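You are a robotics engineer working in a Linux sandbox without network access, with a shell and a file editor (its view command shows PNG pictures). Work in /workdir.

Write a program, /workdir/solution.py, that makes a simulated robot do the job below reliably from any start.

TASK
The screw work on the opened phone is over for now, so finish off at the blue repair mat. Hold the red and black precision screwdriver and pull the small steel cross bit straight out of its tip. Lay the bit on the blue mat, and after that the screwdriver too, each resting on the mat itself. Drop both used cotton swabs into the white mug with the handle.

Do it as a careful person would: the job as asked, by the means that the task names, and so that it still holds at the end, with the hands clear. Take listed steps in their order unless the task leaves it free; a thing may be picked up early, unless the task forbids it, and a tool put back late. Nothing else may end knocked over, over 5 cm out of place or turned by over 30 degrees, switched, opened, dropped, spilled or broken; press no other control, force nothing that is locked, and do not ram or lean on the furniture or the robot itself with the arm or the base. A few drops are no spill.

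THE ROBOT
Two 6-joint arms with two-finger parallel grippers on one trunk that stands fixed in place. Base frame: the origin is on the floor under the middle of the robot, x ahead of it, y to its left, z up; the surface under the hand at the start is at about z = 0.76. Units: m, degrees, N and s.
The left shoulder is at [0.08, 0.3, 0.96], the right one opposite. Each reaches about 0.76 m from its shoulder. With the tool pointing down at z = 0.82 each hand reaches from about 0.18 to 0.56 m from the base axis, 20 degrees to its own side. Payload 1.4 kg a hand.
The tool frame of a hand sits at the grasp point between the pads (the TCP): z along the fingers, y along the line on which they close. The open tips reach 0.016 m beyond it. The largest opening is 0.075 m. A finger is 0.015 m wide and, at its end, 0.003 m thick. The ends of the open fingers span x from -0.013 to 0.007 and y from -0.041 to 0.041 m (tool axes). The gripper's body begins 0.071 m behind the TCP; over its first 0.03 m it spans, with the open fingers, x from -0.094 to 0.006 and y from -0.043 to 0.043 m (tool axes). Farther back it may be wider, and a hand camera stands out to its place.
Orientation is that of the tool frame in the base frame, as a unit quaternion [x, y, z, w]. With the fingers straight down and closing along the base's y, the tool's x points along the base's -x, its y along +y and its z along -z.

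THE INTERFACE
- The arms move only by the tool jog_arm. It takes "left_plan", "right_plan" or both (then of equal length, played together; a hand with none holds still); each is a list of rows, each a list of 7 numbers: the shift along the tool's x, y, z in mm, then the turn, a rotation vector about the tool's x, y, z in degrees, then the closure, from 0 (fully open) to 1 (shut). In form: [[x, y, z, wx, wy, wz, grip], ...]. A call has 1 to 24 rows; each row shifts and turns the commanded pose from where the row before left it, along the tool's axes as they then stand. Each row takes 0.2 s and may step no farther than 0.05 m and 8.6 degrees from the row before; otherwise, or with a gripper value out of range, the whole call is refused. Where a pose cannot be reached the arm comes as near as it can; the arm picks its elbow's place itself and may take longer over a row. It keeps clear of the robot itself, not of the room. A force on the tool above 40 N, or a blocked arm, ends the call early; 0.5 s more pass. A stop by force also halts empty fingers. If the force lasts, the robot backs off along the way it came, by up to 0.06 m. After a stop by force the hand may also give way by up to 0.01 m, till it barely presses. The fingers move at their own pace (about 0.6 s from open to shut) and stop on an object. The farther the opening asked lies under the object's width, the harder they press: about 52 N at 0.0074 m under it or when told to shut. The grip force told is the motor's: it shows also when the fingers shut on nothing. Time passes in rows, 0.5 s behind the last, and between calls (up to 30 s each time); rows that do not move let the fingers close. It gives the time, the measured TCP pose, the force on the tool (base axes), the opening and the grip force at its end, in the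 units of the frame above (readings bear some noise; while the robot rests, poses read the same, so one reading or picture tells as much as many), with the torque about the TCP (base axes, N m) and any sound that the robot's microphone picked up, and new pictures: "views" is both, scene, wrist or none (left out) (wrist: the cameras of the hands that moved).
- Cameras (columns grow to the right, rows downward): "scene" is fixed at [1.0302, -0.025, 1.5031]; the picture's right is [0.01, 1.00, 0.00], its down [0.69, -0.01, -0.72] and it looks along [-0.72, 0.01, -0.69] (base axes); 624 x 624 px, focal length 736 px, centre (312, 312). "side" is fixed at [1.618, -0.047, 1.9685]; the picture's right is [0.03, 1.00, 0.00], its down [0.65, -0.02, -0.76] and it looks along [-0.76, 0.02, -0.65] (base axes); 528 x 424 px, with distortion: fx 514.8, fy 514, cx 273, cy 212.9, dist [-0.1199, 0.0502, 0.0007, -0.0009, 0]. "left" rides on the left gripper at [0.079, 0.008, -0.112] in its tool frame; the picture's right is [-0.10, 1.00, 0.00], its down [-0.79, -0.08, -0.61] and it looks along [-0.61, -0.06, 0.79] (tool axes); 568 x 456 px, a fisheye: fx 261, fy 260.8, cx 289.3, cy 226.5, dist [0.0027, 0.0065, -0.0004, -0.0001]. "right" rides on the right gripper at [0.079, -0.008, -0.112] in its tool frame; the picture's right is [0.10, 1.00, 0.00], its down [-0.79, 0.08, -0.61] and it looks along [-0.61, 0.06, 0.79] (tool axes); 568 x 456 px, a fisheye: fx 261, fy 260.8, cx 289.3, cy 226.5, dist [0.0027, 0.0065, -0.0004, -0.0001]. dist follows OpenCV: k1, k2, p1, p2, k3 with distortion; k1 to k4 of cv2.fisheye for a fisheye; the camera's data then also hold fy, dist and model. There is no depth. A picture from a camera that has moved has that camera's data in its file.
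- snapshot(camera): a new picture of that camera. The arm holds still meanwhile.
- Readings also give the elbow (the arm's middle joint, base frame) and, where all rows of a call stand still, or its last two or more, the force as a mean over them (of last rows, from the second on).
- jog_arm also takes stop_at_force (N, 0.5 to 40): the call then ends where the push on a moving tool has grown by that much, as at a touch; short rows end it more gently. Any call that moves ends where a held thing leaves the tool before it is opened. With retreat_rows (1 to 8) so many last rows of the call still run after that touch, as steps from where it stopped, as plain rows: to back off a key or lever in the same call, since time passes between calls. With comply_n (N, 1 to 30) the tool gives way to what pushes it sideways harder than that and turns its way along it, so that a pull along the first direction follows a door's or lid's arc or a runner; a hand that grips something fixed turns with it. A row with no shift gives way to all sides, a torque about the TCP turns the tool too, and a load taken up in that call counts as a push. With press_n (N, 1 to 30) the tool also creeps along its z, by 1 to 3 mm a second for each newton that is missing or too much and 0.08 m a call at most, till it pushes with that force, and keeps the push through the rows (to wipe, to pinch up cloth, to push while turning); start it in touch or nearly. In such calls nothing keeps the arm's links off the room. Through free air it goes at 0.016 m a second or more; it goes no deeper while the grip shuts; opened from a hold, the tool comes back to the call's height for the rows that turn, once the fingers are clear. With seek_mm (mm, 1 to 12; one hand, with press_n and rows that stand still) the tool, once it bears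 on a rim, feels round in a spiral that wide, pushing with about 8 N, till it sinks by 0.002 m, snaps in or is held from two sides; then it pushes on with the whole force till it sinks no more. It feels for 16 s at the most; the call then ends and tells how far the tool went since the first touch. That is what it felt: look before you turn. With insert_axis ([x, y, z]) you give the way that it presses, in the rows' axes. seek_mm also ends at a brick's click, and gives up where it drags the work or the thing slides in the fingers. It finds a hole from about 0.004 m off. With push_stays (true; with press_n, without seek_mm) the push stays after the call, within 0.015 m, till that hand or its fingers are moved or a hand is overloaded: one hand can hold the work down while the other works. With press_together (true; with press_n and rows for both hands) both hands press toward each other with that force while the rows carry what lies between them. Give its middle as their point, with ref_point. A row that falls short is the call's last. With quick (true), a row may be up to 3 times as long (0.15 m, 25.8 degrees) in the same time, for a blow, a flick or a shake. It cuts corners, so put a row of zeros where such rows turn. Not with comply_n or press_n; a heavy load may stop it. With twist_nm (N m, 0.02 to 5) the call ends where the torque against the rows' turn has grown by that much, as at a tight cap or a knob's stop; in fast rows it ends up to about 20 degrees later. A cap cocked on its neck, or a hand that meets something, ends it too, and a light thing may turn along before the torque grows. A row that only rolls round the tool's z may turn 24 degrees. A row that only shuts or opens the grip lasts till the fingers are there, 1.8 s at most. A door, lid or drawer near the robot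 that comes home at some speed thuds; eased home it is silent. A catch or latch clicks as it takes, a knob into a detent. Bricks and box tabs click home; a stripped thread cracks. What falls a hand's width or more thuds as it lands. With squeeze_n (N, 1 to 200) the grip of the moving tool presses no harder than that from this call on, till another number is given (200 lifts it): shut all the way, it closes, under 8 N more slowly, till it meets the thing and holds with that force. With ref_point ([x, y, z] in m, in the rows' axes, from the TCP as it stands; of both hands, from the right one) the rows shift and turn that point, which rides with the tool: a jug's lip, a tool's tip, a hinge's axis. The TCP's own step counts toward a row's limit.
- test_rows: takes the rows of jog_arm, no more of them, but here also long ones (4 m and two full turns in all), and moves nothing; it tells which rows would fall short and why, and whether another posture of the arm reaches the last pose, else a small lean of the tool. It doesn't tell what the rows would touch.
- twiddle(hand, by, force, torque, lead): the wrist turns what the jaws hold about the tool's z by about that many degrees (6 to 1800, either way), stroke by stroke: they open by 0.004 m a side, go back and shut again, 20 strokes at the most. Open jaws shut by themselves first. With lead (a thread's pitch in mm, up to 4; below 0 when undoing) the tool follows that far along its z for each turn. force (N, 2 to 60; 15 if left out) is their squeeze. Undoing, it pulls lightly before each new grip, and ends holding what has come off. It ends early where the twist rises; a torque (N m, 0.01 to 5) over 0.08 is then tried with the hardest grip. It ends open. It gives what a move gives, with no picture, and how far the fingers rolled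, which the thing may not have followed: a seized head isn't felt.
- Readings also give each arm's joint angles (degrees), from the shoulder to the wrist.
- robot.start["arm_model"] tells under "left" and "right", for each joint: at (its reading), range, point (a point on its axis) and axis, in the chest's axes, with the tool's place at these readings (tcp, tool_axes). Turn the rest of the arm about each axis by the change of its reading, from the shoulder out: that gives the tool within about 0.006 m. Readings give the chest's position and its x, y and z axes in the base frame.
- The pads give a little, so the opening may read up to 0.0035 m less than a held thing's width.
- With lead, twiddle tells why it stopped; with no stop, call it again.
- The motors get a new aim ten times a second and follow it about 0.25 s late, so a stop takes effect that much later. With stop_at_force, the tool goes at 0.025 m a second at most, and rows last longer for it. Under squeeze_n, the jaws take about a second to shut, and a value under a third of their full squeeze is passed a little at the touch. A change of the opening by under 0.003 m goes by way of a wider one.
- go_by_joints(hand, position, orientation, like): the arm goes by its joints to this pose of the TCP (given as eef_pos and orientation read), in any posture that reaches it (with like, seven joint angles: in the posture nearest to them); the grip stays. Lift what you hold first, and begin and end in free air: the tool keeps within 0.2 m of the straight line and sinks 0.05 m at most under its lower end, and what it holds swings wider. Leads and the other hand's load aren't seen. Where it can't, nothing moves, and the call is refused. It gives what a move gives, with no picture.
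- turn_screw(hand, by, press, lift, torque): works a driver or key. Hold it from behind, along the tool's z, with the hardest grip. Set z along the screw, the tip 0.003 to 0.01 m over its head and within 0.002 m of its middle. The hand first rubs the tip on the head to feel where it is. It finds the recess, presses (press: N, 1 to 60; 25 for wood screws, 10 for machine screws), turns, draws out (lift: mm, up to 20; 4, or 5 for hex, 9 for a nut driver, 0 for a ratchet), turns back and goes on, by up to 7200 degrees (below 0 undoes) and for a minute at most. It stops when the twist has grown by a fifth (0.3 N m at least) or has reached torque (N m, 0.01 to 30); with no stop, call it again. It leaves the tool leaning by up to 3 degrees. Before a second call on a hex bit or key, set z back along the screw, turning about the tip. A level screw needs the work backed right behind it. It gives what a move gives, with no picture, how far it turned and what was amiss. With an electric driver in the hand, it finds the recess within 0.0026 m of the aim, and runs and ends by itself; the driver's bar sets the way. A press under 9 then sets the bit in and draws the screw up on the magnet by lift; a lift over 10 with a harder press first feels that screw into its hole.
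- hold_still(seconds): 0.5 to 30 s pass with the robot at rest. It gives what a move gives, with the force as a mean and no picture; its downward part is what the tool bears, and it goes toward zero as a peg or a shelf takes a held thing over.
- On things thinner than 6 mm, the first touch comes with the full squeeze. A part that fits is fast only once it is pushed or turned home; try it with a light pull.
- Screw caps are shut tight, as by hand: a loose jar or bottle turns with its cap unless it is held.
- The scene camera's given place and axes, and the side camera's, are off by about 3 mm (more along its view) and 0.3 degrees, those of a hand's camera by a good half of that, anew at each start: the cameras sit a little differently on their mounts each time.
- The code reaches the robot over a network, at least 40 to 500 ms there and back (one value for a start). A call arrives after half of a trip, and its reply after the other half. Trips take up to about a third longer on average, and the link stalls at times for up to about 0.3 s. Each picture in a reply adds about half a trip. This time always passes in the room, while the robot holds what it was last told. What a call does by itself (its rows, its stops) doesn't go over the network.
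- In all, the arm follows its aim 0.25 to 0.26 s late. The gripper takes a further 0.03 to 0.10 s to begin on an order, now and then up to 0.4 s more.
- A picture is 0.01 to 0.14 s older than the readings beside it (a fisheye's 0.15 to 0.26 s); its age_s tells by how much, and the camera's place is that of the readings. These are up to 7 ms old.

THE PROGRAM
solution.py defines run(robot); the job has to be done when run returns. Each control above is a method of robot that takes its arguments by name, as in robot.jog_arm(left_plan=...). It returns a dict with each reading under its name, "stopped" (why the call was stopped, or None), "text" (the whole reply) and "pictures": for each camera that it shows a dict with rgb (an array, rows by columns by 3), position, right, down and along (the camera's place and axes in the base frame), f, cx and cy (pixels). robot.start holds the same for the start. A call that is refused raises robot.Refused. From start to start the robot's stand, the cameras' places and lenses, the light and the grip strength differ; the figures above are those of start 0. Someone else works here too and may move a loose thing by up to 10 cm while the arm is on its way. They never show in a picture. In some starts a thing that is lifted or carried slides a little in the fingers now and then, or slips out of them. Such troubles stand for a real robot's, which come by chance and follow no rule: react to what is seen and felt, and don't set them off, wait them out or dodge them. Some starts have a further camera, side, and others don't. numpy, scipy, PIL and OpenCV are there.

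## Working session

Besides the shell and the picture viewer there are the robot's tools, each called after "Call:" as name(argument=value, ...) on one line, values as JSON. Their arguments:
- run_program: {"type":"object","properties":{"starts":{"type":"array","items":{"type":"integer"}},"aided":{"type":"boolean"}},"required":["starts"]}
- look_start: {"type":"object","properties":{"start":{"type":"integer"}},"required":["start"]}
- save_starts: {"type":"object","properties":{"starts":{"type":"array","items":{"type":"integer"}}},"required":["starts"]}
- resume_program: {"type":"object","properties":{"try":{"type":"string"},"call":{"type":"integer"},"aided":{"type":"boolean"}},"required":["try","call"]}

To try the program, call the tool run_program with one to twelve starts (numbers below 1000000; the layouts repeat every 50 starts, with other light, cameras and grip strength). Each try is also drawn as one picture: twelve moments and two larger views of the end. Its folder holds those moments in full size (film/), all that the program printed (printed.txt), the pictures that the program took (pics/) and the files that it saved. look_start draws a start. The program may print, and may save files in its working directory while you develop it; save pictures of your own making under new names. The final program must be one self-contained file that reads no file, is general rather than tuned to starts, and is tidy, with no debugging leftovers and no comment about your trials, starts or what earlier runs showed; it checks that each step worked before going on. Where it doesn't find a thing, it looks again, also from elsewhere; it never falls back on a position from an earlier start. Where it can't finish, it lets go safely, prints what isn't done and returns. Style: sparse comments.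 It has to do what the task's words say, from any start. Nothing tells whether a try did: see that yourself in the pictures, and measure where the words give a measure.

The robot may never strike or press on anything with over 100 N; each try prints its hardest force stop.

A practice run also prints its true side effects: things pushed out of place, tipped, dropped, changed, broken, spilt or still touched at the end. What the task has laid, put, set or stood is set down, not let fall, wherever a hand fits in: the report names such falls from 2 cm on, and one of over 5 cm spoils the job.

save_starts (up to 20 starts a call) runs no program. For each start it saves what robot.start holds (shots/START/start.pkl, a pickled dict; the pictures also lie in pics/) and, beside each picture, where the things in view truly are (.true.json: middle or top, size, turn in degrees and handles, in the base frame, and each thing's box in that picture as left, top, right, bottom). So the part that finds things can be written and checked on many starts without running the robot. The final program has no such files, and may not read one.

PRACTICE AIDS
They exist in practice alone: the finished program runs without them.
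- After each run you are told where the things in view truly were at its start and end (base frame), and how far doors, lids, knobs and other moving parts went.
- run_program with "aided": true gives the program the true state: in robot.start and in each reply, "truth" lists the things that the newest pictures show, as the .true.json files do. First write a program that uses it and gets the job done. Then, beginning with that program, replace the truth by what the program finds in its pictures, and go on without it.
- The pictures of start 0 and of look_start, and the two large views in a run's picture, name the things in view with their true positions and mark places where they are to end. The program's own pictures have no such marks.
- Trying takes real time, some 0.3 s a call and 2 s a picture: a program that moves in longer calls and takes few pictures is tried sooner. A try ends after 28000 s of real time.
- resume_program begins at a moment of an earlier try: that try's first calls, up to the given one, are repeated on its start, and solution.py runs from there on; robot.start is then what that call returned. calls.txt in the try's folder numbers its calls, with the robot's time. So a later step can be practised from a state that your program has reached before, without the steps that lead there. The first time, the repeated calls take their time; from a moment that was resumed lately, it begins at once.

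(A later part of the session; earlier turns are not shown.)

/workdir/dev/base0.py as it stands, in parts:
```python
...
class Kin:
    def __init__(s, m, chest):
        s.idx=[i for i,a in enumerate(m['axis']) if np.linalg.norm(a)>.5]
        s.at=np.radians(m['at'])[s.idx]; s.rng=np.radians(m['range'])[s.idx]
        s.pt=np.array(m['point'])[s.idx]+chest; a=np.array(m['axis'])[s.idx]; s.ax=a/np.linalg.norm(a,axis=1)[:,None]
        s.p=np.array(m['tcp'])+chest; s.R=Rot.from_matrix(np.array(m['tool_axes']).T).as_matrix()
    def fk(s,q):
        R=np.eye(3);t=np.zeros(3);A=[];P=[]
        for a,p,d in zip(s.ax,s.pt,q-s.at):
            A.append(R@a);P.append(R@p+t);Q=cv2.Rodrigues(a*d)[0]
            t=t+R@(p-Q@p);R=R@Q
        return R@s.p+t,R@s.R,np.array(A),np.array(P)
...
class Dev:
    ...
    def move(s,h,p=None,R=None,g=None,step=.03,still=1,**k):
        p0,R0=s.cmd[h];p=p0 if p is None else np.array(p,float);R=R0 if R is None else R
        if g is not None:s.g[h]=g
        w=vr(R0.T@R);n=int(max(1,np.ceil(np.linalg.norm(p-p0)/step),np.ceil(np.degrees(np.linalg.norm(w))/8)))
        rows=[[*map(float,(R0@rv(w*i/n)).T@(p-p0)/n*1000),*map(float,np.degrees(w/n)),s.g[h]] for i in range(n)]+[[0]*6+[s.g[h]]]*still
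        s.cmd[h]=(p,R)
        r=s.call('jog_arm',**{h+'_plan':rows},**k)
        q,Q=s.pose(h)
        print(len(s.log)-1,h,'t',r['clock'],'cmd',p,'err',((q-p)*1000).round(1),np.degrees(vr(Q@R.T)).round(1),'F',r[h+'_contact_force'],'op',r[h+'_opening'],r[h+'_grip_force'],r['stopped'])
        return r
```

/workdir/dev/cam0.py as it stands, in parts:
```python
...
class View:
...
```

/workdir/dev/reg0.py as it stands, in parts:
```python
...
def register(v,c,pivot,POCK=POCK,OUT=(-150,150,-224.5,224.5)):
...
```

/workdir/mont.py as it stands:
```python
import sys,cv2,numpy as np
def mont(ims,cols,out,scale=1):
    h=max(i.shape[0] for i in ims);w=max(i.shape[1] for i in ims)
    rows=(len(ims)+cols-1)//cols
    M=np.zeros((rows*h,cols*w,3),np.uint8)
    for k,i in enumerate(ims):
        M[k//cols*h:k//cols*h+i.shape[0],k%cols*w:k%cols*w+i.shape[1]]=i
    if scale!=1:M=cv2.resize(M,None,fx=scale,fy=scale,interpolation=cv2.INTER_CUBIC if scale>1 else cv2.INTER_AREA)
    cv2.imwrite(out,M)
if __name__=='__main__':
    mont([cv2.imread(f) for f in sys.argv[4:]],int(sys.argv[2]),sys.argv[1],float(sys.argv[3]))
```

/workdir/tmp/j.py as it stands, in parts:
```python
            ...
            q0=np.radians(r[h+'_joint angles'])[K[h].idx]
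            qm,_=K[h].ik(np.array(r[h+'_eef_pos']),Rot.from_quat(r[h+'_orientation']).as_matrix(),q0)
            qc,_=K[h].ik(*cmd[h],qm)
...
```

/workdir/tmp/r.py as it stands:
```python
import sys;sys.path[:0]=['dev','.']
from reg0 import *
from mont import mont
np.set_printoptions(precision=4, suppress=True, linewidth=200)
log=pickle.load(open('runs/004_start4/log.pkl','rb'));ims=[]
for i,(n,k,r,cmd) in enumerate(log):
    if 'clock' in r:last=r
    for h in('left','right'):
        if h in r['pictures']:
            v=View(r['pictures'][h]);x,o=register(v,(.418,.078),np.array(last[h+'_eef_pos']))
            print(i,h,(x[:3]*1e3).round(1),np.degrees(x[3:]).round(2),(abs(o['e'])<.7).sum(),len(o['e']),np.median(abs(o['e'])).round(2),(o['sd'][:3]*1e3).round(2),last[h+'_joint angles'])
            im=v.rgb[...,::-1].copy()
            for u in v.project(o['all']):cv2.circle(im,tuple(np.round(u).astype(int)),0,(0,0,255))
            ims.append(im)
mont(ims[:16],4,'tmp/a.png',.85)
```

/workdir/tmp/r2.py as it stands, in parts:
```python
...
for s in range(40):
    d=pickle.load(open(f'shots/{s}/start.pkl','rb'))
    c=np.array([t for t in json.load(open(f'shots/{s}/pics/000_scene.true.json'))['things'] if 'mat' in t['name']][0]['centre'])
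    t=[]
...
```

```bash
cd /workdir; R=$(ls -d runs/* | tail -1); grep -E "^(dither|pulse)" $R/printed.txt; sed -i "s#runs/003_start0#$R#; s/(.418,.028)/(.418,.078)/" tmp/r.py; python3 tmp/r.py
```

```text
dither1 [ 2.8 -0.9 -0.4] [ 1.8 -0.7  1.3] [ 0.3 -0.3  1.5] [0.  0.8 0.3] [-0.16 -0.11  0.22 -0.23 -0.21 -0.05]
dither1 [-2.8  2.5  3.8] [-0.1 -0.  -0.6] [ 0.3 -0.5  0.6] [2.3 0.5 2.4] [-0.17 -0.15 -0.25  0.   -0.07 -0.14]
dither1 [ 2.2 -0.4 -3.1] [1.4 0.6 1.2] [ 1.8 -1.   1.8] [ 0.4 -0.2 -1. ] [-0.03  0.32 -0.21  0.03 -0.14 -0.04]
dither1 [ 3.1  0.9 -1.8] [0.3 0.9 1. ] [0.5 0.5 2. ] [0.9 0.5 0.6] [-0.15  0.04 -0.11 -0.02 -0.24 -0.16]
dither1 [-0.2 -0.8  3.3] [1.1 0.5 2. ] [ 1.3 -0.3  0.1] [1.  0.4 0.2] [-0.11  0.01  0.1  -0.43 -0.11 -0.09]
dither2 [0.6 1.4 3.3] [-0.7  0.3 -1.8] [ 2.  -0.1  1.5] [ 0.3 -0.4  0. ] [ 0.    0.01  0.13 -0.38 -0.08  0.23]
dither2 [-0.8 -0.3 -8.1] [ 1.8  0.5 -1.2] [1.5 0.7 0.6] [1.5 0.2 0.1] [-0.12  0.03  0.19 -0.74 -0.1   0.09]
dither2 [4.9 1.3 6.1] [ 2.2 -0.3 -0.4] [ 0.3  0.4 -1.4] [ 0.7 -0.2  1.7] [-0.01 -0.3   0.24 -0.45  0.06  0.14]
dither2 [ 3.1 -1.9  5.5] [ 0.5  0.5 -0.3] [ 0.8 -1.3  2.1] [-1.6 -0.6 -1.7] [ 0.09  0.09  0.42 -0.51 -0.16  0.14]
dither2 [-3.   0.  -6.9] [-0.2 -0.7  0.4] [-0.9 -0.5 -0.3] [-0.9 -0.6 -0.2] [ 0.1  -0.07  0.2  -0.17 -0.    0.11]
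pulse [-2.5 -0.7 -2.9] [ 0.9 -0.8  1. ] [-1.  -0.1 -0.6] [-0.8 -0.6 -0.3] [ 0.11 -0.09  0.29 -0.35  0.06  0.13]
pulse [ 0.8 -0.  -2.1] [-2.3  0.7 -0.7] [0.6 0.1 1.3] [-0.2 -0.4  0.2] [ 0.03 -0.07  0.21 -0.4  -0.11 -0.09]
pulse [-1.2 -0.3  3.5] [-1.  -0.7 -0.9] [-0.3 -0.5 -0.1] [-0.4 -0.6 -0.1] [ 0.03  0.07  0.02 -0.08 -0.16  0.2 ]
pulse [-4.  -0.1 -5.8] [ 0.5 -2.1  2.7] [-0.5 -1.5  0.4] [-1.  -0.9  0.1] [ 0.09  0.01  0.05 -0.03 -0.19  0.01]
pulse [-1.2 -1.2 -2.3] [-0.8 -2.1  0.9] [-1.1 -1.4  0.4] [-0.9 -1.   0.5] [ 0.13 -0.17  0.29 -0.37 -0.08  0.11]
dither1 [ 2.2 -2.  -3. ] [0.8 0.6 0.8] [ 0.5 -0.7 -1.3] [ 0.  -0.4 -0.8] [-0.08  0.    0.18 -0.19 -0.08 -0.05]
dither1 [0.2 1.6 8.7] [1.7 0.2 2.7] [ 0.7 -0.8  2.1] [ 0.6 -0.6  2.7] [-0.1  -0.5   0.27 -0.15 -0.08 -0.32]
dither1 [ 1.5 -1.7 -5.9] [ 1.3 -1.3  1.6] [ 1.4 -1.6  1.3] [1.9 0.1 2.7] [-0.04 -0.43  0.12 -0.34  0.22  0.05]
dither1 [ 1.6 -1.7  6.2] [ 0.9 -1.6  2.4] [-0.5 -1.6 -0.6] [ 0.1 -2.   1.2] [-0.2  -0.54  0.68 -0.38 -0.02 -0.31]
dither1 [-2.7 -1.1 -5.9] [ 1.8 -1.6  4.2] [ 0.6 -1.2  0.7] [ 0.4 -1.6  0.7] [-0.19 -0.38  0.51 -0.36 -0.01 -0.18]
dither2 [ 1.  -1.   4.4] [-0.9 -1.7  0. ] [-1.1 -2.6 -2.7] [ 1.1 -1.2 -0.3] [-0.14  0.09 -0.11 -0.01  0.17 -0.01]
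dither2 [ 2.9 -2.2  3.8] [ 0.1 -2.3  1.1] [ 1.3 -1.3  1.2] [ 1.2 -0.7  1.1] [-0.12 -0.36  0.4  -0.47  0.11  0.1 ]
dither2 [-1.5  0.9 -2.1] [ 1.6 -0.5  2.5] [ 0.7 -1.3  0.6] [2.9 0.2 2.9] [-0.15 -0.04 -0.61  0.17 -0.02 -0.04]
dither2 [-1.   1.3  5.8] [ 0.4 -1.1 -1.5] [ 1.5 -0.9  1.5] [3.2 0.1 3.4] [-0.17 -0.17 -0.51  0.09  0.04 -0.06]
dither2 [ 0.8 -2.9 -6.1] [ 0.6 -1.6  0.1] [ 1.8 -0.4  2.5] [ 1.2 -0.3  1. ] [-0.1  -0.18  0.07 -0.21  0.07  0.14]
pulse [ 0.8 -1.9  3.6] [ 0.9 -1.1  4.4] [ 2.7 -0.5  4.2] [ 2.  -1.2  3.1] [-0.21 -0.11 -0.53  0.46  0.11  0.03]
pulse [-0.2 -4.2 -4.9] [ 0.6 -2.3  0.6] [ 1.9 -2.2  0.8] [ 1.7 -0.8  2.6] [-0.17 -0.26 -0.16  0.09  0.06  0.07]
pulse [1.4 2.3 8.9] [1.  0.6 2.8] [0.6 0.2 1. ] [0.7 0.7 1.8] [ 0.07 -0.05 -0.33  0.22  0.14  0.19]
pulse [0.2 0.7 2.2] [-0.6  0.  -0.6] [-0.1 -0.6 -0.2] [1.2 0.1 0.8] [-0.06 -0.16  0.09 -0.31 -0.06 -0.17]
pulse [ 1.5 -2.5 -4.2] [ 1.  -0.2  3. ] [-0.6 -1.3  3.2] [1.3 0.2 6. ] [-0.06 -0.58 -0.36  0.46  0.01  0.06]
0 left [-1.4  1.2 -1.2] [ 2.21 -3.07 -0.32] 334 385 0.14 [0.15 0.13 0.51] [-0.2, 7.9, 0.0, 118.1, 54.1, 89.7, -0.2]
0 right [-2.   0.   1.2] [ 1.3   5.01 -1.38] 448 496 0.2 [0.26 0.16 0.39] [-0.3, 26.8, 0.0, 93.5, 59.5, 90.4, -0.3]
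4 left [-3.2 -4.5  1.8] [ 1.56 -2.38  0.82] 446 490 0.21 [0.11 0.17 0.08] [20.2, 31.5, 0.0, 109.6, 4.6, 56.9, 37.3]
25 left [-2.4 -3.1  1.7] [ 1.49 -2.39  0.95] 475 510 0.19 [0.1  0.14 0.07] [20.4, 32.3, 0.0, 107.8, 5.2, 56.7, 37.4]
46 left [-2.7 -3.7  1.9] [ 1.56 -2.38  0.91] 464 499 0.2 [0.11 0.15 0.08] [19.7, 32.4, 0.0, 107.6, 5.3, 56.3, 36.6]
67 left [-2.1 -2.9  1.6] [ 1.5  -2.38  0.99] 469 497 0.21 [0.11 0.15 0.08] [20.0, 32.4, 0.0, 108.3, 4.6, 56.5, 37.1]
68 left [-1.1 -2.5  2.6] [ 1.3  -3.15  0.19] 452 490 0.25 [0.09 0.1  0.07] [28.7, 45.0, 0.0, 72.1, 54.7, 83.3, -39.4]
69 left [-1.2 -4.2  1.6] [ 1.48 -3.16 -0.51] 476 571 0.23 [0.09 0.11 0.06] [24.5, 45.5, 0.0, 77.0, 56.9, 89.7, -9.0]
71 left [0. 0. 0.] [0. 0. 0.] 0 0 nan [6. 6. 6.] [20.8, 32.8, 0.0, 91.1, -8.4, 90.9, 0.6]
74 right [ -0.8 -13.9  -1.4] [-1.91  5.43 -0.66] 494 559 0.16 [0.08 0.05 0.12] [28.4, 46.3, 0.0, 72.1, 51.5, 92.9, 18.1]
95 right [ -0.6 -14.8  -1.9] [-1.99  5.41 -0.8 ] 498 550 0.16 [0.07 0.04 0.11] [28.1, 48.1, 0.0, 70.7, 51.8, 93.0, 17.9]
116 right [ -0.  -15.2  -1.7] [-2.    5.43 -0.81] 487 542 0.16 [0.07 0.05 0.11] [28.7, 47.8, 0.0, 70.7, 52.3, 93.1, 18.1]
137 right [ -0.6 -14.6  -2.1] [-1.9   5.5  -0.78] 488 553 0.18 [0.07 0.04 0.11] [27.9, 48.2, 0.0, 70.7, 52.1, 93.1, 17.6]
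138 right [  2.4 -15.6  -0.6] [-2.29  4.62 -1.21] 502 606 0.22 [0.15 0.1  0.19] [29.6, 28.6, 0.0, 92.7, 58.9, 90.1, 39.3]
139 right [  0.1 -11.1  -4.3] [-1.07  5.08 -0.92] 307 378 0.26 [0.12 0.24 0.3 ] [21.3, 3.9, 0.0, 134.8, 41.7, 90.2, 100.6]
numpy/_core/fromnumeric.py:3860: RuntimeWarning: Mean of empty slice.
  return _methods._mean(a, axis=axis, dtype=dtype,
numpy/_core/_methods.py:144: RuntimeWarning: invalid value encountered in scalar divide
  ret = ret.dtype.type(ret / rcount)
```

```bash
cd /workdir; cat > tmp/k.py <<'E'
import sys;sys.path[:0]=['dev','.']
from reg0 import *
from base0 import Kin
from mont import mont
np.set_printoptions(precision=2, suppress=True, linewidth=200)
for f,c in(('runs/003_start0',(.418,.028)),('runs/004_start4',(.418,.078))):
  log=pickle.load(open(f+'/log.pkl','rb'));st=log[0][2]
  for h in('left','right'):
    K=Kin(st['arm_model'][h],np.array(st['chest position']));A=[];Y=[]
    for i,(n,k,r,cmd) in enumerate(log):
        if 'clock' in r:last=r
        if h in r['pictures']:
            p=np.array(last[h+'_eef_pos'])
            v=View(r['pictures'][h]);x,o=register(v,c,p)
            if len(o['e'])<100:continue
            pp,R,ax,P=K.fk(np.radians(last[h+'_joint angles'])[K.idx])
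            J=np.r_[np.cross(ax,pp-P).T,ax.T];Z=np.zeros((3,3))
            A.append(np.c_[J,np.r_[np.eye(3),Z],np.r_[R,Z],np.r_[Z,R],np.r_[np.cross(np.eye(3),pp-P[0]).T,np.eye(3)]]);Y.append(x)
    A=np.concatenate(A);Y=np.concatenate(Y);w=np.tile([1/.001]*3+[1/.004]*3,len(Y)//6)
    for name,sd in(('joints',[.05]*6+[.001]*3+[.002]*3+[.003]*3+[.001]*3),('+base',[.05]*6+[.02]*3+[.002]*3+[.003]*3+[.001]*3),('+tool',[.05]*6+[.001]*3+[.02]*3+[.03]*3+[.001]*3),('all',[.05]*6+[.02]*3+[.02]*3+[.03]*3+[.02]*3)):
        M=A*w[:,None];x=np.linalg.solve(M.T@M+np.diag(1/np.array(sd)**2),M.T@(Y*w));e=(Y-A@x).reshape(-1,6)
        print(h[0],name,'rms',e[:,:3].std(0)*1e3,np.degrees(e[:,3:].std(0)),np.degrees(x[:6]),x[6:12]*1e3,np.degrees(x[12:]))
r=log[71][2]['pictures'];mont([r[k]['rgb'][...,::-1] for k in r],2,'tmp/a.png',1.3)
E
python3 tmp/k.py 2>/dev/null
```

```text
l joints rms [0.62 1.11 0.46] [0.27 0.23 0.17] [-0.01  0.24  0.01 -0.2   0.26 -1.13] [-0.34 -0.13 -0.36 -1.89  0.21 -2.96] [ 0.05 -0.14  0.    0.04 -0.04  0.  ]
l +base rms [0.54 1.09 0.47] [0.27 0.24 0.17] [-0.06  0.23 -0.19  0.    0.25 -1.17] [-0.8  -0.37 -1.73 -1.95  0.19 -3.34] [ 0.04 -0.12  0.    0.04 -0.04  0.  ]
l +tool rms [0.6  1.09 0.46] [0.27 0.22 0.18] [-0.    0.31  0.01 -0.21  0.29 -0.83] [-0.34 -0.19 -0.49 -1.98  0.42 -3.54] [ 0.08 -0.2   0.3   0.04 -0.04  0.  ]
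l all rms [0.61 0.95 0.38] [0.19 0.19 0.16] [-0.06  0.86 -0.22  0.33 -0.34 -0.83] [ 0.36  0.01 -3.18 -2.69  0.63 -3.12] [ 0.04 -0.27  0.3   0.23 -1.05  0.01]
r joints rms [0.62 0.99 0.5 ] [0.2  0.16 0.2 ] [-0.1   0.21 -0.15  0.43 -0.03  1.13] [ 1.12 -1.25 -0.55 -0.58  0.14  0.93] [-0.02  0.13  0.   -0.01  0.   -0.  ]
r +base rms [0.55 0.9  0.46] [0.2  0.15 0.19] [ 0.12 -0.04 -0.09  0.64 -0.04  1.33] [ 2.48 -2.26 -2.52 -0.74 -0.01  0.27] [-0.02  0.09  0.   -0.01 -0.    0.  ]
r +tool rms [0.63 1.   0.49] [0.2  0.17 0.19] [-0.11  0.19 -0.16  0.43 -0.03  0.83] [ 1.04 -1.25 -0.5  -0.61  0.36  1.14] [-0.03  0.17  0.3  -0.01  0.   -0.  ]
r all rms [0.57 0.91 0.54] [0.2  0.14 0.17] [ 0.07 -0.15 -0.07  0.62 -0.23  0.97] [ 2.48 -2.39 -2.26 -0.75  0.14  0.53] [-0.01  0.13  0.35 -0.22 -0.    0.01]
l joints rms [0.62 0.72 0.45] [0.27 0.29 0.14] [ 1.08 -1.36  2.   -2.69  2.61  0.62] [-1.21 -0.05 -0.14  0.8  -1.85 -1.14] [-0.13 -0.21  0.01  0.04 -0.02 -0.  ]
l +base rms [0.4  0.66 0.17] [0.26 0.31 0.12] [ 0.84 -0.87  0.93 -2.19  2.48  0.44] [-5.65 -0.73 -1.17  0.46 -1.3  -1.24] [-0.2  -0.11  0.01  0.03 -0.02 -0.  ]
l +tool rms [0.61 0.76 0.31] [0.26 0.27 0.17] [ 1.04 -1.2   1.81 -2.53  2.43  0.4 ] [-1.03  0.03 -0.24  1.1  -2.13 -1.49] [-0.29 -0.38 -0.13  0.03 -0.02 -0.  ]
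l all rms [0.55 0.87 0.19] [0.11 0.18 0.13] [ 0.84 -0.27  1.   -1.65  1.79  0.53] [-3.39  0.7  -2.31 -0.39 -1.12  0.41] [-0.22 -0.47 -0.18  0.38 -1.26 -0.13]
r joints rms [1.44 2.48 1.78] [0.22 0.33 0.19] [-1.7   1.45 -2.88  6.78 -0.85 -0.66] [ 3.73  0.4  -1.41 -5.51  2.85  3.98] [-0.07  0.08 -0.02 -0.02 -0.02 -0.  ]
r +base rms [0.85 0.63 0.63] [0.26 0.32 0.19] [-0.09 -0.87  1.82  4.54 -0.73  0.92] [26.5  -4.27 -2.64  1.3   1.06 -1.57] [-0.06  0.04 -0.   -0.02 -0.03 -0.  ]
r +tool rms [1.8  2.58 1.23] [0.22 0.32 0.18] [-1.66  1.19 -3.79  8.05 -0.83 -0.46] [ 2.75 -0.04 -0.78 -5.97  2.88 10.34] [-0.15  0.03 -0.18 -0.02 -0.03 -0.  ]
r all rms [0.44 0.65 0.61] [0.09 0.28 0.16] [-0.18  0.02  1.7   4.67 -1.16  0.63] [ 26.73  -3.08 -14.8    0.29   0.71 -12.  ] [-0.15  0.24  0.22 -0.14 -1.23 -0.03]
```

View /workdir/tmp/a.png

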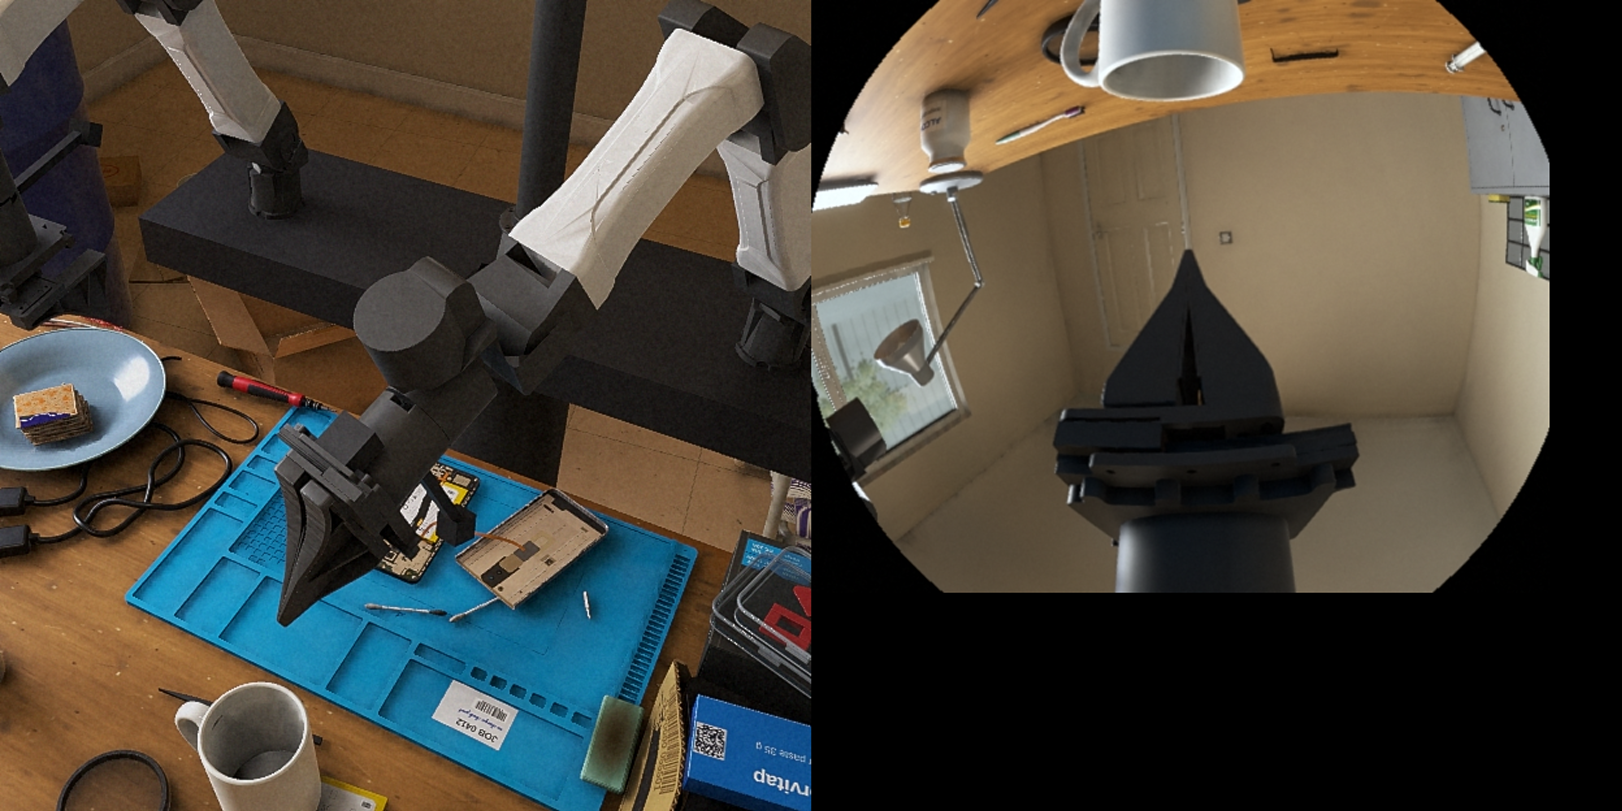

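```bash
cd /workdir; mkdir -p src; cat > src/a_core.py <<'E'
"""Pull the bit from the screwdriver, lay both on the mat, and drop the swabs into the mug.

The mat's moulded edges are the reference for every camera, and through the hand
cameras for the true pose of each hand. Units are metres and radians unless named.
"""
import cv2
import numpy as np
from scipy import ndimage
from scipy.optimize import least_squares
from scipy.spatial.transform import Rotation

MM = 0.001
DEG = np.pi / 180
UP = np.array([0.0, 0.0, 1.0])

DESK_Z = 0.76
FLOOR_Z = DESK_Z + 2.7 * MM
RIDGE_Z = DESK_Z + 6 * MM

# The mat's outline and pockets: (x from, x to, y from, y to) in mm from its middle.
MAT_OUTLINE = (-150, 150, -224.5, 224.5)
MAT_POCKETS = (
    [(-144, 60.5, -171.5, 199.5), (68, 144, -171.5, -128.5), (68, 144, -123, -20),
     (68, 144, -14, 29), (84.5, 144, 36, 193.5), (66.5, 79, 36, 81)]
    + [(a, b, -218.5, -178) for a, b in
       ((-144, -101), (-95, -65.5), (-59, -39.5), (-34, -7), (-0.5, 18), (23.5, 144))]
    + [(66, 76, a, b) for a, b in
       ((88, 101), (106, 119), (124, 137), (142, 155), (160.5, 173), (179, 194))])

FULL_OPENING = 75 * MM
TIP_Z = 16 * MM
TIP_FRONT = 5.6 * MM
TIP_BACK = -5.6 * MM
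TIP_INSET = 1.6 * MM


class Trouble(Exception):
    """A step did not work out."""


class Interrupted(Trouble):
    """The robot ended a move early."""


# ---------------------------------------------------------------- geometry

def rot(vector):
    return cv2.Rodrigues(np.asarray(vector, float))[0]


def rotvec(matrix):
    return Rotation.from_matrix(matrix).as_rotvec()


def norm(v):
    return float(np.linalg.norm(v))


def unit(v):
    return v / (np.linalg.norm(v, axis=-1, keepdims=True) + 1e-12)


def level(angle):
    return np.array([np.cos(angle), np.sin(angle), 0.0])


def bearing(v):
    return np.arctan2(v[1], v[0])


def at_height(point, z):
    return np.array([point[0], point[1], z])


def tool_axes(heading, pitch=0.0, roll=0.0):
    """Fingers down and the tool's -x toward heading; pitch swings the fingers that way."""
    return rot(UP * heading) @ rot([roll, 0, 0]) @ rot([0, -pitch, 0]) @ np.diag([-1.0, 1, -1])


def soften(error):
    return np.sign(error) * np.sqrt(np.log1p(error ** 2))


# ---------------------------------------------------------------- cameras

def sample(image, pixels):
    pixels = np.asarray(pixels, np.float32)
    if pixels.ndim == 2:
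        return sample(image, pixels[None])[0]
    return cv2.remap(image, pixels[..., 0], pixels[..., 1], cv2.INTER_LINEAR)


def blueness(rgb):
    return (rgb[..., 2] - rgb[..., 0]) / (rgb[..., 2] + rgb[..., 0] + 30)


def peaks(strength, least):
    """Rows whose greatest value is a clear peak, and the peaks' fractional columns."""
    best = strength.argmax(1)
    rows = np.flatnonzero((strength.max(1) > least) & (best > 0) & (best < strength.shape[1] - 1))
    before, top, after = (strength[rows, best[rows] + k] for k in (-1, 0, 1))
    shift = (before - after) / (2 * (before - 2 * top + after) - 1e-9)
    return rows, best[rows] + shift * (before * after != 0)


class View:
    def __init__(self, picture):
        self.rgb = cv2.GaussianBlur(np.asarray(picture["rgb"], np.float32), (0, 0), 0.6)
        self.place = np.array(picture["position"], float)
        axes = np.array([picture[k] for k in ("right", "down", "along")], float).T
        self.axes = Rotation.from_matrix(axes).as_matrix()
        self.focal = np.array([picture["f"], picture.get("fy", picture["f"])])
        self.centre = np.array([picture["cx"], picture["cy"]], float)
        self.fisheye = picture.get("model") == "fisheye"
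        self.lens = [*picture.get("dist", [])[:4 if self.fisheye else 2][::-1], 1.0]
        self.registered = False

    def project(self, points):
        local = (np.asarray(points) - self.place) @ self.axes
        radius = np.hypot(local[..., 0], local[..., 1]) + 1e-12
        angle = np.arctan2(radius, local[..., 2])
        if not self.fisheye:
            angle = np.tan(np.minimum(angle, 1.2))
        scale = angle * np.polyval(self.lens, angle ** 2) / radius
        return local[..., :2] * scale[..., None] * self.focal + self.centre

    def colours(self, points):
        return sample(self.rgb, self.project(points))

    def normals(self, points, along, outward):
        """Pixels of edge points, the edges' normals in the picture, and pixels per mm across."""
        pixels = self.project(points)
        tangent = unit(self.project(points + along * MM) - pixels)
        normal = np.stack([tangent[:, 1], -tangent[:, 0]], -1)
        scale = ((self.project(points + outward * MM) - pixels) * normal).sum(1)
        return pixels, normal * np.sign(scale)[:, None], abs(scale)


class Plan:
    """A level grid onto which pictures are rectified; rows run along x."""

    def __init__(self, middle, half, cell):
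        self.cell = cell
        xs, ys = (middle[k] + np.arange(-half[k], half[k], cell) for k in (0, 1))
        self.points = np.stack(np.meshgrid(xs, ys, [middle[2]], indexing="ij"), -1)[:, :, 0]

    def cells(self, points):
        return ((np.asarray(points) - self.points[0, 0]) / self.cell)[..., 1::-1]


def rectangle_edges(rectangles, trim):
    points, normals = [], []
    for box in rectangles:
        for side in range(4):
            axis = side // 2
            low, high = box[2 - 2 * axis], box[3 - 2 * axis]
            for s in np.linspace(low + trim, high - trim, max(2, int((high - low) / 4))):
                points.append([s, box[side], 0] if axis else [box[side], s, 0])
                normals.append(np.eye(3)[axis] * (1 if side % 2 else -1))
    return np.array(points) * MM, np.array(normals)


class Mat:
    def __init__(self, middle, yaw):
        self.middle, self.yaw, self.axes = at_height(middle, RIDGE_Z), yaw, rot(UP * yaw)
        points, normals = rectangle_edges([MAT_OUTLINE], 10)
        self.outline = self.world(points), normals @ self.axes.T
        points, normals = rectangle_edges(MAT_POCKETS, 3)
        self.ridges = self.world(points), -normals @ self.axes.T

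    @classmethod
    def find(cls, views):
        plan = Plan([0.45, 0, RIDGE_Z], (0.4, 0.55), 3 * MM)
        seen = np.zeros(plan.points.shape[:2], bool)
        for view in views:
            rgb = view.colours(plan.points)
            seen |= (blueness(rgb) > 0.35) & (rgb[..., 1] > 0.66 * rgb[..., 2])
        labels, count = ndimage.label(ndimage.binary_opening(seen, iterations=2))
        if not count:
            return None
        blob = plan.points[labels == np.bincount(labels.ravel())[1:].argmax() + 1]
        middle, size, angle = cv2.minAreaRect(blob[:, :2].astype(np.float32))
        yaw = (angle + 90 * (size[0] > size[1])) * DEG
        mats = [cls(middle, yaw + turn) for turn in (0, np.pi)]
        support = [mat.match(views[0], mat.middle, 0.015, 0.02)[1] for mat in mats]
        return mats[np.argmax(support)] if max(support) > 250 else None

    def world(self, local):
        return self.middle + np.asarray(local) @ self.axes.T

    def local(self, points):
        return (np.asarray(points) - self.middle) @ self.axes

    def inside(self, points, boxes, margin=0.0):
        x, y, _ = np.moveaxis(self.local(points) / MM, -1, 0)
        m = margin / MM
        return np.any([(x > a + m) & (x < b - m) & (y > c + m) & (y < d - m)
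                       for a, b, c, d in boxes], 0)

    def height(self, points):
        return np.where(self.inside(points, MAT_POCKETS), FLOOR_Z,
                        np.where(self.inside(points, [MAT_OUTLINE]), RIDGE_Z, DESK_Z))

    def edge_matches(self, view, reach, outer):
        points, outward = self.outline if outer else self.ridges
        if outer:
            wall_seen = ((view.place - points) * outward).sum(1) > 0
            points = points - np.outer(wall_seen, UP) * (RIDGE_Z - DESK_Z)
        pixels, normal, scale = view.normals(points, np.cross(UP, outward), outward)
        offsets = np.arange(-reach - 3, reach + 3.1, 0.5)
        rgb = sample(view.rgb, pixels[:, None] + normal[:, None] * offsets[:, None])
        before, beyond = blueness(rgb[:, :-12]), blueness(rgb[:, 12:])
        if outer:
            tone, fits = (rgb[..., 2] - rgb[..., 0]) / 8, (before > 0.25) & (beyond < -0.12)
        else:
            tone = np.log(rgb[..., 1] + rgb[..., 2] + 10) / 0.03
            fits = (before > 0.3) & (beyond > 0.3) & (scale > 0.35)[:, None]
        rows, columns = peaks((tone[:, 5:-7] - tone[:, 7:-5]) * fits, 1)
        found = pixels[rows] + normal[rows] * (columns / 2 - reach)[:, None]
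        return points[rows], normal[rows], found

    def match(self, view, pivot, shift_sd, turn_sd):
        """The camera pose that best fits the mat's edges, and how many edge points agree."""
        trial = object.__new__(View)
        vars(trial).update(vars(view))

        def misfit(x, points, normal, found):
            turn = rot(x[3:] * turn_sd)
            trial.place = pivot + turn @ (view.place - pivot) + x[:3] * shift_sd
            trial.axes = turn @ view.axes
            return ((trial.project(points) - found) * normal).sum(1)

        x = np.zeros(6)
        stages = [(45, 0, 8), (25, 0, 3), (12, 0, 1.5), (6, 7, 1.5), (4, 4, 0.8), (3, 2.5, 0.5)]
        for outer, inner, spread in stages[0 if turn_sd > 0.03 else 2:]:
            found = [self.edge_matches(trial, outer, True)]
            if inner:
                found.append(self.edge_matches(trial, inner, False))
            found = [np.concatenate(part) for part in zip(*found)]
            x = least_squares(lambda x: np.r_[soften(misfit(x, *found) / spread), x], x, xtol=1e-4).x
            error = misfit(x, *found)
        return (trial.place, trial.axes), int((abs(error) < 0.7).sum()), len(error)

    def register(self, view, pivot, shift_sd, turn_sd):
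        pose, agreeing, total = self.match(view, pivot, shift_sd, turn_sd)
        view.registered = agreeing > max(130, 0.65 * total)
        if view.registered:
            view.place, view.axes = pose


def find_fingertip(view, pixel):
    """The end of a finger near this pixel, where it shows against plain mat."""
    steps = np.arange(-13, 13.1, 0.5)
    rgb = sample(view.rgb, pixel + np.stack(np.meshgrid(steps, steps), -1))
    tone = rgb[..., 2] - rgb[..., 0]
    ground = np.median(tone)
    if ground < 50 or rgb[..., 0].max() > 110:
        return None
    cover = np.clip((0.85 - tone / ground) / 0.7, 0, 1)
    labels, count = ndimage.label(cover > 0.25)
    if count != 1 or labels[0].any() or not labels[-1].any():
        return None
    width = cover.sum(1) / 2
    top = np.argmax(width > 1.5)
    if not 3 < top < len(steps) - 12 or not 6 < width[top + 10] < 11 or width[top - 3] > 0.6:
        return None
    row = np.interp(1.5, width[top - 1:top + 1], steps[top - 1:top + 1])
    return pixel + [np.average(steps, weights=cover[top:top + 3].sum(0)), row]


# ---------------------------------------------------------------- arms

class Chain:
    """An arm's kinematics, with a fitted model of how the hand truly lies."""

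    # Joint offsets, sag per metre of lever, shift of the base, turn of the hand.
    ERROR_SD = np.r_[np.array([1.5, 1.5, 2, 3, 3, 3]) * DEG, np.array([2, 3, 5, 5]) * DEG,
                     [0.025] * 3, [0.4 * DEG] * 3]

    def __init__(self, model, chest, chest_axes):
        self.used = [k for k, axis in enumerate(model["axis"]) if norm(axis) > 0.5]
        self.home = np.radians(model["at"])[self.used]
        self.low, self.high = np.radians(model["range"])[self.used].T
        self.low = self.low + np.array([4, 4, 20, 4, 4, 4]) * DEG
        self.high = self.high - 4 * DEG
        self.points = chest + np.array(model["point"])[self.used] @ chest_axes
        self.directions = unit(np.array(model["axis"])[self.used] @ chest_axes)
        self.tcp = chest + np.array(model["tcp"]) @ chest_axes
        self.axes = Rotation.from_matrix((np.array(model["tool_axes"]) @ chest_axes).T).as_matrix()
        self.errors = np.zeros(len(self.ERROR_SD))
        self.nearby = self.home, np.zeros(6)

    def forward(self, q):
        turn, shift, directions, points = np.eye(3), np.zeros(3), [], []
        for direction, point, angle in zip(self.directions, self.points, q - self.home):
            directions.append(turn @ direction)
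            points.append(turn @ point + shift)
            turn = turn @ rot(direction * angle)
            shift = points[-1] - turn @ point
        tcp = turn @ self.tcp + shift
        jacobian = np.c_[np.cross(directions, tcp - np.array(points)), directions].T
        return tcp, turn @ self.axes, jacobian

    def modelled(self, q):
        _, axes, jacobian = self.forward(q)
        levers = (jacobian[2] + np.cross(jacobian[3:].T, axes @ [-0.044, 0, -0.11])[:, 2])[1:5]
        e = self.errors
        tcp, axes, jacobian = self.forward(q + e[:6] + np.r_[0, levers * e[6:10], 0])
        gradient = np.c_[jacobian, jacobian[:, 1:5] * levers, np.eye(6)[:, :3], np.eye(6)[:, 3:] @ axes]
        return tcp + e[10:13], axes @ rot(e[13:]), gradient

    def true(self, q):
        tcp, axes, gradient = self.modelled(q)
        rest = self.nearby[1] * np.exp(-(norm(q - self.nearby[0]) / 0.7) ** 2)
        return tcp + rest[:3], rot(rest[3:]) @ axes, gradient[:, :6]

    def learn(self, sightings):
        weights = np.array([1 / MM] * 3 + [1 / (0.3 * DEG)] * 3)
        for rounds_left in (2, 1, 0):
            rows, values = [np.diag(1 / self.ERROR_SD)], [-self.errors / self.ERROR_SD]
            for q, seen_tcp, seen_axes in sightings:
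                tcp, axes, gradient = self.modelled(q)
                self.nearby = q, np.r_[seen_tcp - tcp, rotvec(seen_axes @ axes.T)]
                rows.append(gradient * weights[:, None])
                values.append(self.nearby[1] * weights)
            if rounds_left:
                self.errors += np.linalg.lstsq(np.vstack(rows), np.hstack(values), rcond=None)[0]

    def solve(self, tcp, axes, q, turn_weight=0.15):
        """Joints that bring the true hand to this pose, and whether they get there."""
        scale = np.array([1, 1, 1] + [turn_weight] * 3)
        for _ in range(30):
            now, now_axes, jacobian = self.true(q)
            error = np.r_[tcp - now, rotvec(axes @ now_axes.T)] * scale
            jacobian = jacobian * scale[:, None]
            step = np.linalg.solve(jacobian.T @ jacobian + 2e-5 * np.eye(6), jacobian.T @ error)
            before, q = q, np.clip(q + step / max(1, abs(step).max() / 0.5), self.low, self.high)
            if abs(q - before).max() < 2e-4:
                break
        return q, norm(error) < 0.5 * MM

    def reaches(self, tcp, axes):
        return self.solve(tcp, axes, self.home)[1]


class Arm:
    FRICTION = np.array([0.22, 0.85, 0.6, 0.4, 0.25, 0.3]) * DEG

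    def __init__(self, robot, name, readings, mat):
        self.robot, self.name, self.readings, self.mat = robot, name, readings, mat
        self.chain = Chain(readings["arm_model"][name], np.array(readings["chest position"]),
                           np.array(readings["chest axes"]))
        self.shoulder = self.chain.points[0]
        self.command = tcp, axes = self.read_pose()
        self.closure = float(np.clip(1 - self.opening / FULL_OPENING, 0, 1))
        self.friction = np.array([self.FRICTION, self.FRICTION])
        view = View(readings["pictures"][name])
        self.mount = self.given_mount = axes.T @ (view.place - tcp)
        self.mount_axes = axes.T @ view.axes
        self.sightings, self.fingertips = [], []
        self.first_view = self.locate(view)

    @property
    def opening(self):
        return self.readings[self.name + "_opening"]

    def read_pose(self):
        return (np.array(self.readings[self.name + "_eef_pos"]),
                Rotation.from_quat(self.readings[self.name + "_orientation"]).as_matrix())

    def joints(self):
        q = np.radians(self.readings[self.name + "_joint angles"])[self.chain.used]
        tcp, _, jacobian = self.chain.forward(q)
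        return q + np.linalg.pinv(jacobian[:3]) @ (self.read_pose()[0] - tcp)

    def pose(self):
        return self.chain.true(self.joints())[:2]

    def look(self):
        return self.locate(View(self.robot.snapshot(camera=self.name)["pictures"][self.name]))

    def locate(self, view):
        """Put a hand picture in its true place, and learn from it where the hand is."""
        tcp, axes = self.pose()
        view.axes = axes @ self.mount_axes
        self.fit_mount(view, tcp, axes)
        self.mat.register(view, tcp, 6 * MM, 0.06 if len(self.sightings) < 3 else 0.02)
        if view.registered:
            self.sightings.append((self.joints(), view.place, view.axes @ self.mount_axes.T))
            del self.sightings[20:-15]
            self.chain.learn([(q, place - a @ self.mount, a) for q, place, a in self.sightings])
        return view

    def fit_mount(self, view, tcp, axes):
        def project(mount, tips):
            view.place = tcp + axes @ mount
            return view.project(tcp + tips @ axes.T)

        if self.opening > 8 * MM and self.readings[self.name + "_grip_force"] < 2:
            for side in (-1, 1):
                tip = np.array([TIP_FRONT, side * (self.opening / 2 + TIP_INSET), TIP_Z])
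                found = find_fingertip(view, project(self.mount, tip))
                if found is not None:
                    self.fingertips.append((tip, found))
        if self.fingertips:
            tips, pixels = map(np.array, zip(*self.fingertips))
            self.mount = least_squares(
                lambda m: np.r_[soften((project(m, tips) - pixels).ravel() / 0.5),
                                (m - self.given_mount) / (2 * MM)], self.mount, x_scale=MM).x
        view.place = tcp + axes @ self.mount

    def play(self, poses, **options):
        for first in range(0, len(poses), 24):
            rows = []
            for tcp, axes in poses[first:first + 24]:
                last_tcp, last_axes = self.command
                row = np.r_[(tcp - last_tcp) @ last_axes / MM, rotvec(last_axes.T @ axes) / DEG]
                rows.append([*map(float, row), self.closure])
                self.command = tcp, axes
            reply = self.robot.jog_arm(**{self.name + "_plan": rows}, **options)
            self.readings.update(reply)
            if reply["stopped"]:
                self.command = self.read_pose()
                raise Interrupted(f"the {self.name} arm stopped: {reply['stopped']}")

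    def follow(self, path, dwell=1, relax=True):
        """Play a path of joint angles, leading each moving joint by its friction."""
        aims = []
        for before, q in zip(path, path[1:]):
            going = np.clip((q - before) * (len(path) - 1) / (0.04 * DEG), -1, 1)
            aims.append(q + going * np.where(going > 0, *self.friction))
        aims += aims[-1:] * dwell + [path[-1]] * relax
        self.play([self.chain.forward(q)[:2] for q in aims])

    def move(self, tcp, axes=None, step=0.03, relax=True):
        """Bring the true hand along a straight line to a pose."""
        start = self.joints()
        origin, origin_axes, _ = self.chain.true(start)
        axes = origin_axes if axes is None else axes
        goal, reached = self.chain.solve(tcp, axes, start)
        if not reached:
            goal, reached = self.chain.solve(tcp, axes, self.chain.home)
        if not reached:
            raise Trouble(f"a pose is out of the {self.name} arm's reach")
        turn = max(norm(rotvec(axes @ origin_axes.T)), 0.8 * abs(goal - start).max())
        count = int(np.ceil(max(norm(tcp - origin) / step, turn / (5.5 * DEG), 1)))
        shares = np.cumsum([0.5] + [1] * (count - 1) + [0.4, 0.1]) / count
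        path = [start]
        for share in shares:
            q = start + share * (goal - start)
            path.append(self.chain.solve(origin + share * (tcp - origin), self.chain.true(q)[1], q)[0])
        self.follow(path, relax=relax)

    def settle(self, tcp, tolerance, tries=7):
        """Nudge single joints until the hand is within tolerance (tool axes) of a point."""
        for _ in range(tries):
            q = self.joints()
            now, axes, jacobian = self.chain.true(q)
            error = (tcp - now) @ axes / tolerance
            if abs(error).max() < 1:
                break
            effect = (jacobian[:3].T @ axes / tolerance).T
            step = fewest_joints(effect, error, self.FRICTION)
            self.follow([q, q + step])
            short = (step - (self.joints() - q)) * np.sign(step)
            stuck = short > 0.7 * abs(step)
            change = np.clip(0.6 * short + 0.1 * stuck * self.FRICTION, -0.25 * DEG, 0.25 * DEG)
            self.friction[(step < 0).astype(int), np.arange(6)] += change
            self.friction = np.clip(self.friction, 0.1 * self.FRICTION, 2.5 * self.FRICTION)
        return (tcp - self.pose()[0]) @ self.pose()[1]

    def set_opening(self, width, rows=1, **options):
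        self.closure = float(np.clip(1 - width / FULL_OPENING, 0, 1))
        self.play([self.command] * rows, **options)


def fewest_joints(effect, error, friction):
    """The joint step that removes most of an error while disturbing few, smooth joints."""
    options = []
    for code in range(1, 32):
        chosen = [k for k in range(5) if code >> k & 1]
        part = effect[:, chosen]
        step = np.zeros(6)
        step[chosen] = np.linalg.solve(part.T @ part + np.eye(len(chosen)) / (1.5 * DEG) ** 2,
                                       part.T @ error)
        scatter = ((part * 0.12 * friction[chosen]) ** 2).sum()
        options.append((norm(effect @ step - error) ** 2 + scatter + norm(step / (1.5 * DEG)) ** 2, step))
    return min(options, key=lambda option: option[0])[1]
E
cat > dev/logwrap.py <<'E'


import pickle as _pk, time as _tm, traceback as _tb
np.set_printoptions(precision=4, suppress=True, linewidth=200)
class _Log:
    def __init__(s, robot):
        s._r = robot; s.start = robot.start; s.Refused = robot.Refused; s.log = [('start', {}, dict(robot.start))]
    def __getattr__(s, n):
        def f(**k):
            r = getattr(s._r, n)(**k); s.log.append((n, k, r)); return r
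        return f
_L = None
_out = []
def dbg(*a):
    _out.append(f'[{len(_L.log)-1}] ' + ' '.join(str(x) for x in a))
def keep(name, obj):
    _kept.append((len(_L.log)-1, name, obj))
_kept = []
_look = Arm.look
def _lk(self):
    before = self.pose(); v = _look(self); after = self.pose()
    keep('view', (self.name, v.place, v.axes, after, self.opening, v.registered))
    dbg('look', self.name, v.registered, 'tcp', after[0], 'jump', ((after[0]-before[0])/MM).round(1), (rotvec(after[1]@before[1].T)/DEG).round(1), 'mount', ((self.mount-self.given_mount)/MM).round(1), len(self.fingertips))
    return v
Arm.look = _lk
_settle = Arm.settle
def _st(self, tcp, *a, **k):
    n = len(_L.log); e0 = (tcp-self.pose()[0])@self.pose()[1]; e = _settle(self, tcp, *a, **k)
    e1 = (tcp-self.pose()[0])@self.pose()[1]
    dbg('settle', self.name, (e0/MM).round(1), '->', (e1/MM).round(1), 'in', len(_L.log)-n); return e
Arm.settle = _st
_move = Arm.move
def _mv(self, tcp, *a, **k):
    _move(self, tcp, *a, **k); r = self.readings
    dbg('move', self.name, np.round(tcp,3), 'err', ((self.pose()[0]-tcp)/MM).round(1), 'F', r[self.name+'_contact_force'], 'op', self.opening, 't', r['clock'])
Arm.move = _mv
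_so = Arm.set_opening
def _sop(self, *a, **k):
    _so(self, *a, **k); dbg('grip', self.name, a, k, self.opening, self.readings[self.name+'_grip_force'])
Arm.set_opening = _sop
_run = run
def run(robot):
    global _L
    _L = _Log(robot); t = _tm.process_time()
    try:
        _run(_L)
    except Exception:
        print(_tb.format_exc()[-1500:])
    finally:
        dbg('cpu', _tm.process_time()-t)
        for i,(n,k,r) in enumerate(_L.log):
            for line in r['text'].split('\n'):
                if any(w in line for w in ('sound','heard','short','stopped','microphone')): dbg('NOTE', i, line[:200])
        open('dbg.txt', 'w').write('\n'.join(_out)+'\n')
        _pk.dump((_L.log, _kept), open('log.pkl', 'wb'))
E
cat > tmp/t.py <<'E'
import sys,pickle,json,time;sys.path[:0]=['src','.']
from a_core import *
np.set_printoptions(precision=4, suppress=True, linewidth=200)
D={}
for s in range(40):
    d=pickle.load(open(f'shots/{s}/start.pkl','rb'))
    c=np.array([t for t in json.load(open(f'shots/{s}/pics/000_scene.true.json'))['things'] if 'mat' in t['name']][0]['centre'])
    t=time.time();v=View(d['pictures']['scene']);m=Mat.find([v]);t=time.time()-t
    if m is None:print(s,None);continue
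    o=[s,((m.middle-c)[:2]/MM).round(1),round((m.yaw/DEG+180)%360-180,1),m.match(v,m.middle,.015,.02)[1:],m.match(View(d['pictures']['side']),m.middle,.015,.02)[1:],round(t,2)]
    for h in('left','right'):
        a=Arm(None,h,d,m);o+=[a.first_view.registered]
        w=View(d['pictures'][h]);p,R=a.read_pose()
        for tip,px in a.fingertips:D.setdefault((h,tip[1]>0),[]).append(px-w.project(p+R@tip))
    print(*o)
for k,v in D.items():print(k,len(v),np.mean(v,0),np.std(v,0))
E
python3 tmp/t.py
```

```text
0 [1. 1.] 0.0 (911, 975) (287, 302) 0.13 True True
1 [8.1 4.4] -0.9 (831, 894) (384, 397) 0.11 True True
2 [-0.  4.] 0.0 (925, 985) (408, 429) 0.1 True True
3 [1.5 8. ] 0.0 (874, 931) (262, 271) 0.09 True True
4 [-2.  2.] 0.0 (873, 913) (335, 446) 0.1 True True
5 [-5.6  0.1] 0.5 (752, 790) (579, 612) 0.08 True True
6 [ 3.5 -4. ] 0.0 (860, 946) (642, 686) 0.09 True True
7 [-1.5 -3.5] 0.0 (838, 917) (286, 290) 0.08 True True
8 [-1.5  0.5] 0.0 (775, 868) (623, 664) 0.08 True True
9 [ 1.  -4.1] -0.6 (822, 861) (541, 629) 0.1 True True
10 [-0.5 -5. ] 0.0 (964, 1005) (538, 560) 0.09 True True
11 [-2.5 -1. ] 0.0 (783, 820) (571, 630) 0.09 True True
12 [ 3.  -3.5] 0.0 (849, 904) (434, 454) 0.09 True True
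13 [-3.  -8.5] 0.0 (796, 845) (299, 306) 0.08 True True
14 [-0.5  2. ] 0.0 (877, 987) (468, 509) 0.1 True True
15 [2.5 2.5] 0.0 (875, 961) (337, 387) 0.1 True True
16 [-3.6 -8.1] -0.5 (779, 814) (306, 347) 0.09 True True
17 [ 4.5 -0.5] -0.4 (884, 965) (557, 614) 0.09 True True
18 [ 0.  -5.5] 0.0 (909, 979) (254, 265) 0.09 True True
19 [-9.5  5. ] 0.0 (737, 823) (394, 412) 0.09 True True
20 [  7.2 -16.1] 0.5 (791, 830) (501, 574) 0.11 True True
21 [-2.5  5. ] 0.0 (734, 838) (662, 696) 0.1 True True
22 [-9. -2.] 0.0 (886, 938) (257, 267) 0.1 True True
23 [5.7 1.2] 0.8 (540, 580) (546, 601) 0.11 True True
24 [7.  0.5] 0.0 (854, 906) (285, 292) 0.11 True True
25 [-10.    3.5] 0.0 (757, 841) (669, 711) 0.13 True True
26 [ 3.2 -2.5] 0.5 (785, 845) (317, 324) 0.09 True True
27 [-1.5  0.5] 0.4 (950, 1042) (634, 676) 0.09 True True
28 [-6.5 -1. ] 0.0 (791, 828) (639, 690) 0.1 True True
29 [ 2. -4.] 0.0 (744, 794) (477, 538) 0.1 True True
30 [ 4.5 -5. ] 0.0 (882, 915) (243, 252) 0.1 True True
31 [ -3. -10.] 0.0 (711, 748) (671, 741) 0.09 True True
32 [-6.5 -2.5] 0.0 (939, 997) (352, 417) 0.09 True True
33 [-6. -2.] 0.0 (809, 843) (253, 274) 0.1 True True
34 [ -3. -13.] 0.0 (800, 836) (328, 363) 0.12 True True
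35 [4.4 4.5] 0.5 (910, 984) (459, 497) 0.09 True True
36 [3. 4.] 0.0 (774, 814) (556, 599) 0.09 True True
37 [-3.   0.5] 0.0 (874, 934) (435, 466) 0.09 True True
38 [1.  0.5] 0.0 (937, 1006) (439, 456) 0.1 True True
39 [-7.5  3.5] 0.0 (830, 852) (342, 381) 0.09 True True
('left', np.True_) 7 [ 0.6556 -0.1488] [2.1788 1.9497]
('left', np.False_) 9 [-1.7416 -0.2156] [1.8163 1.7318]
```

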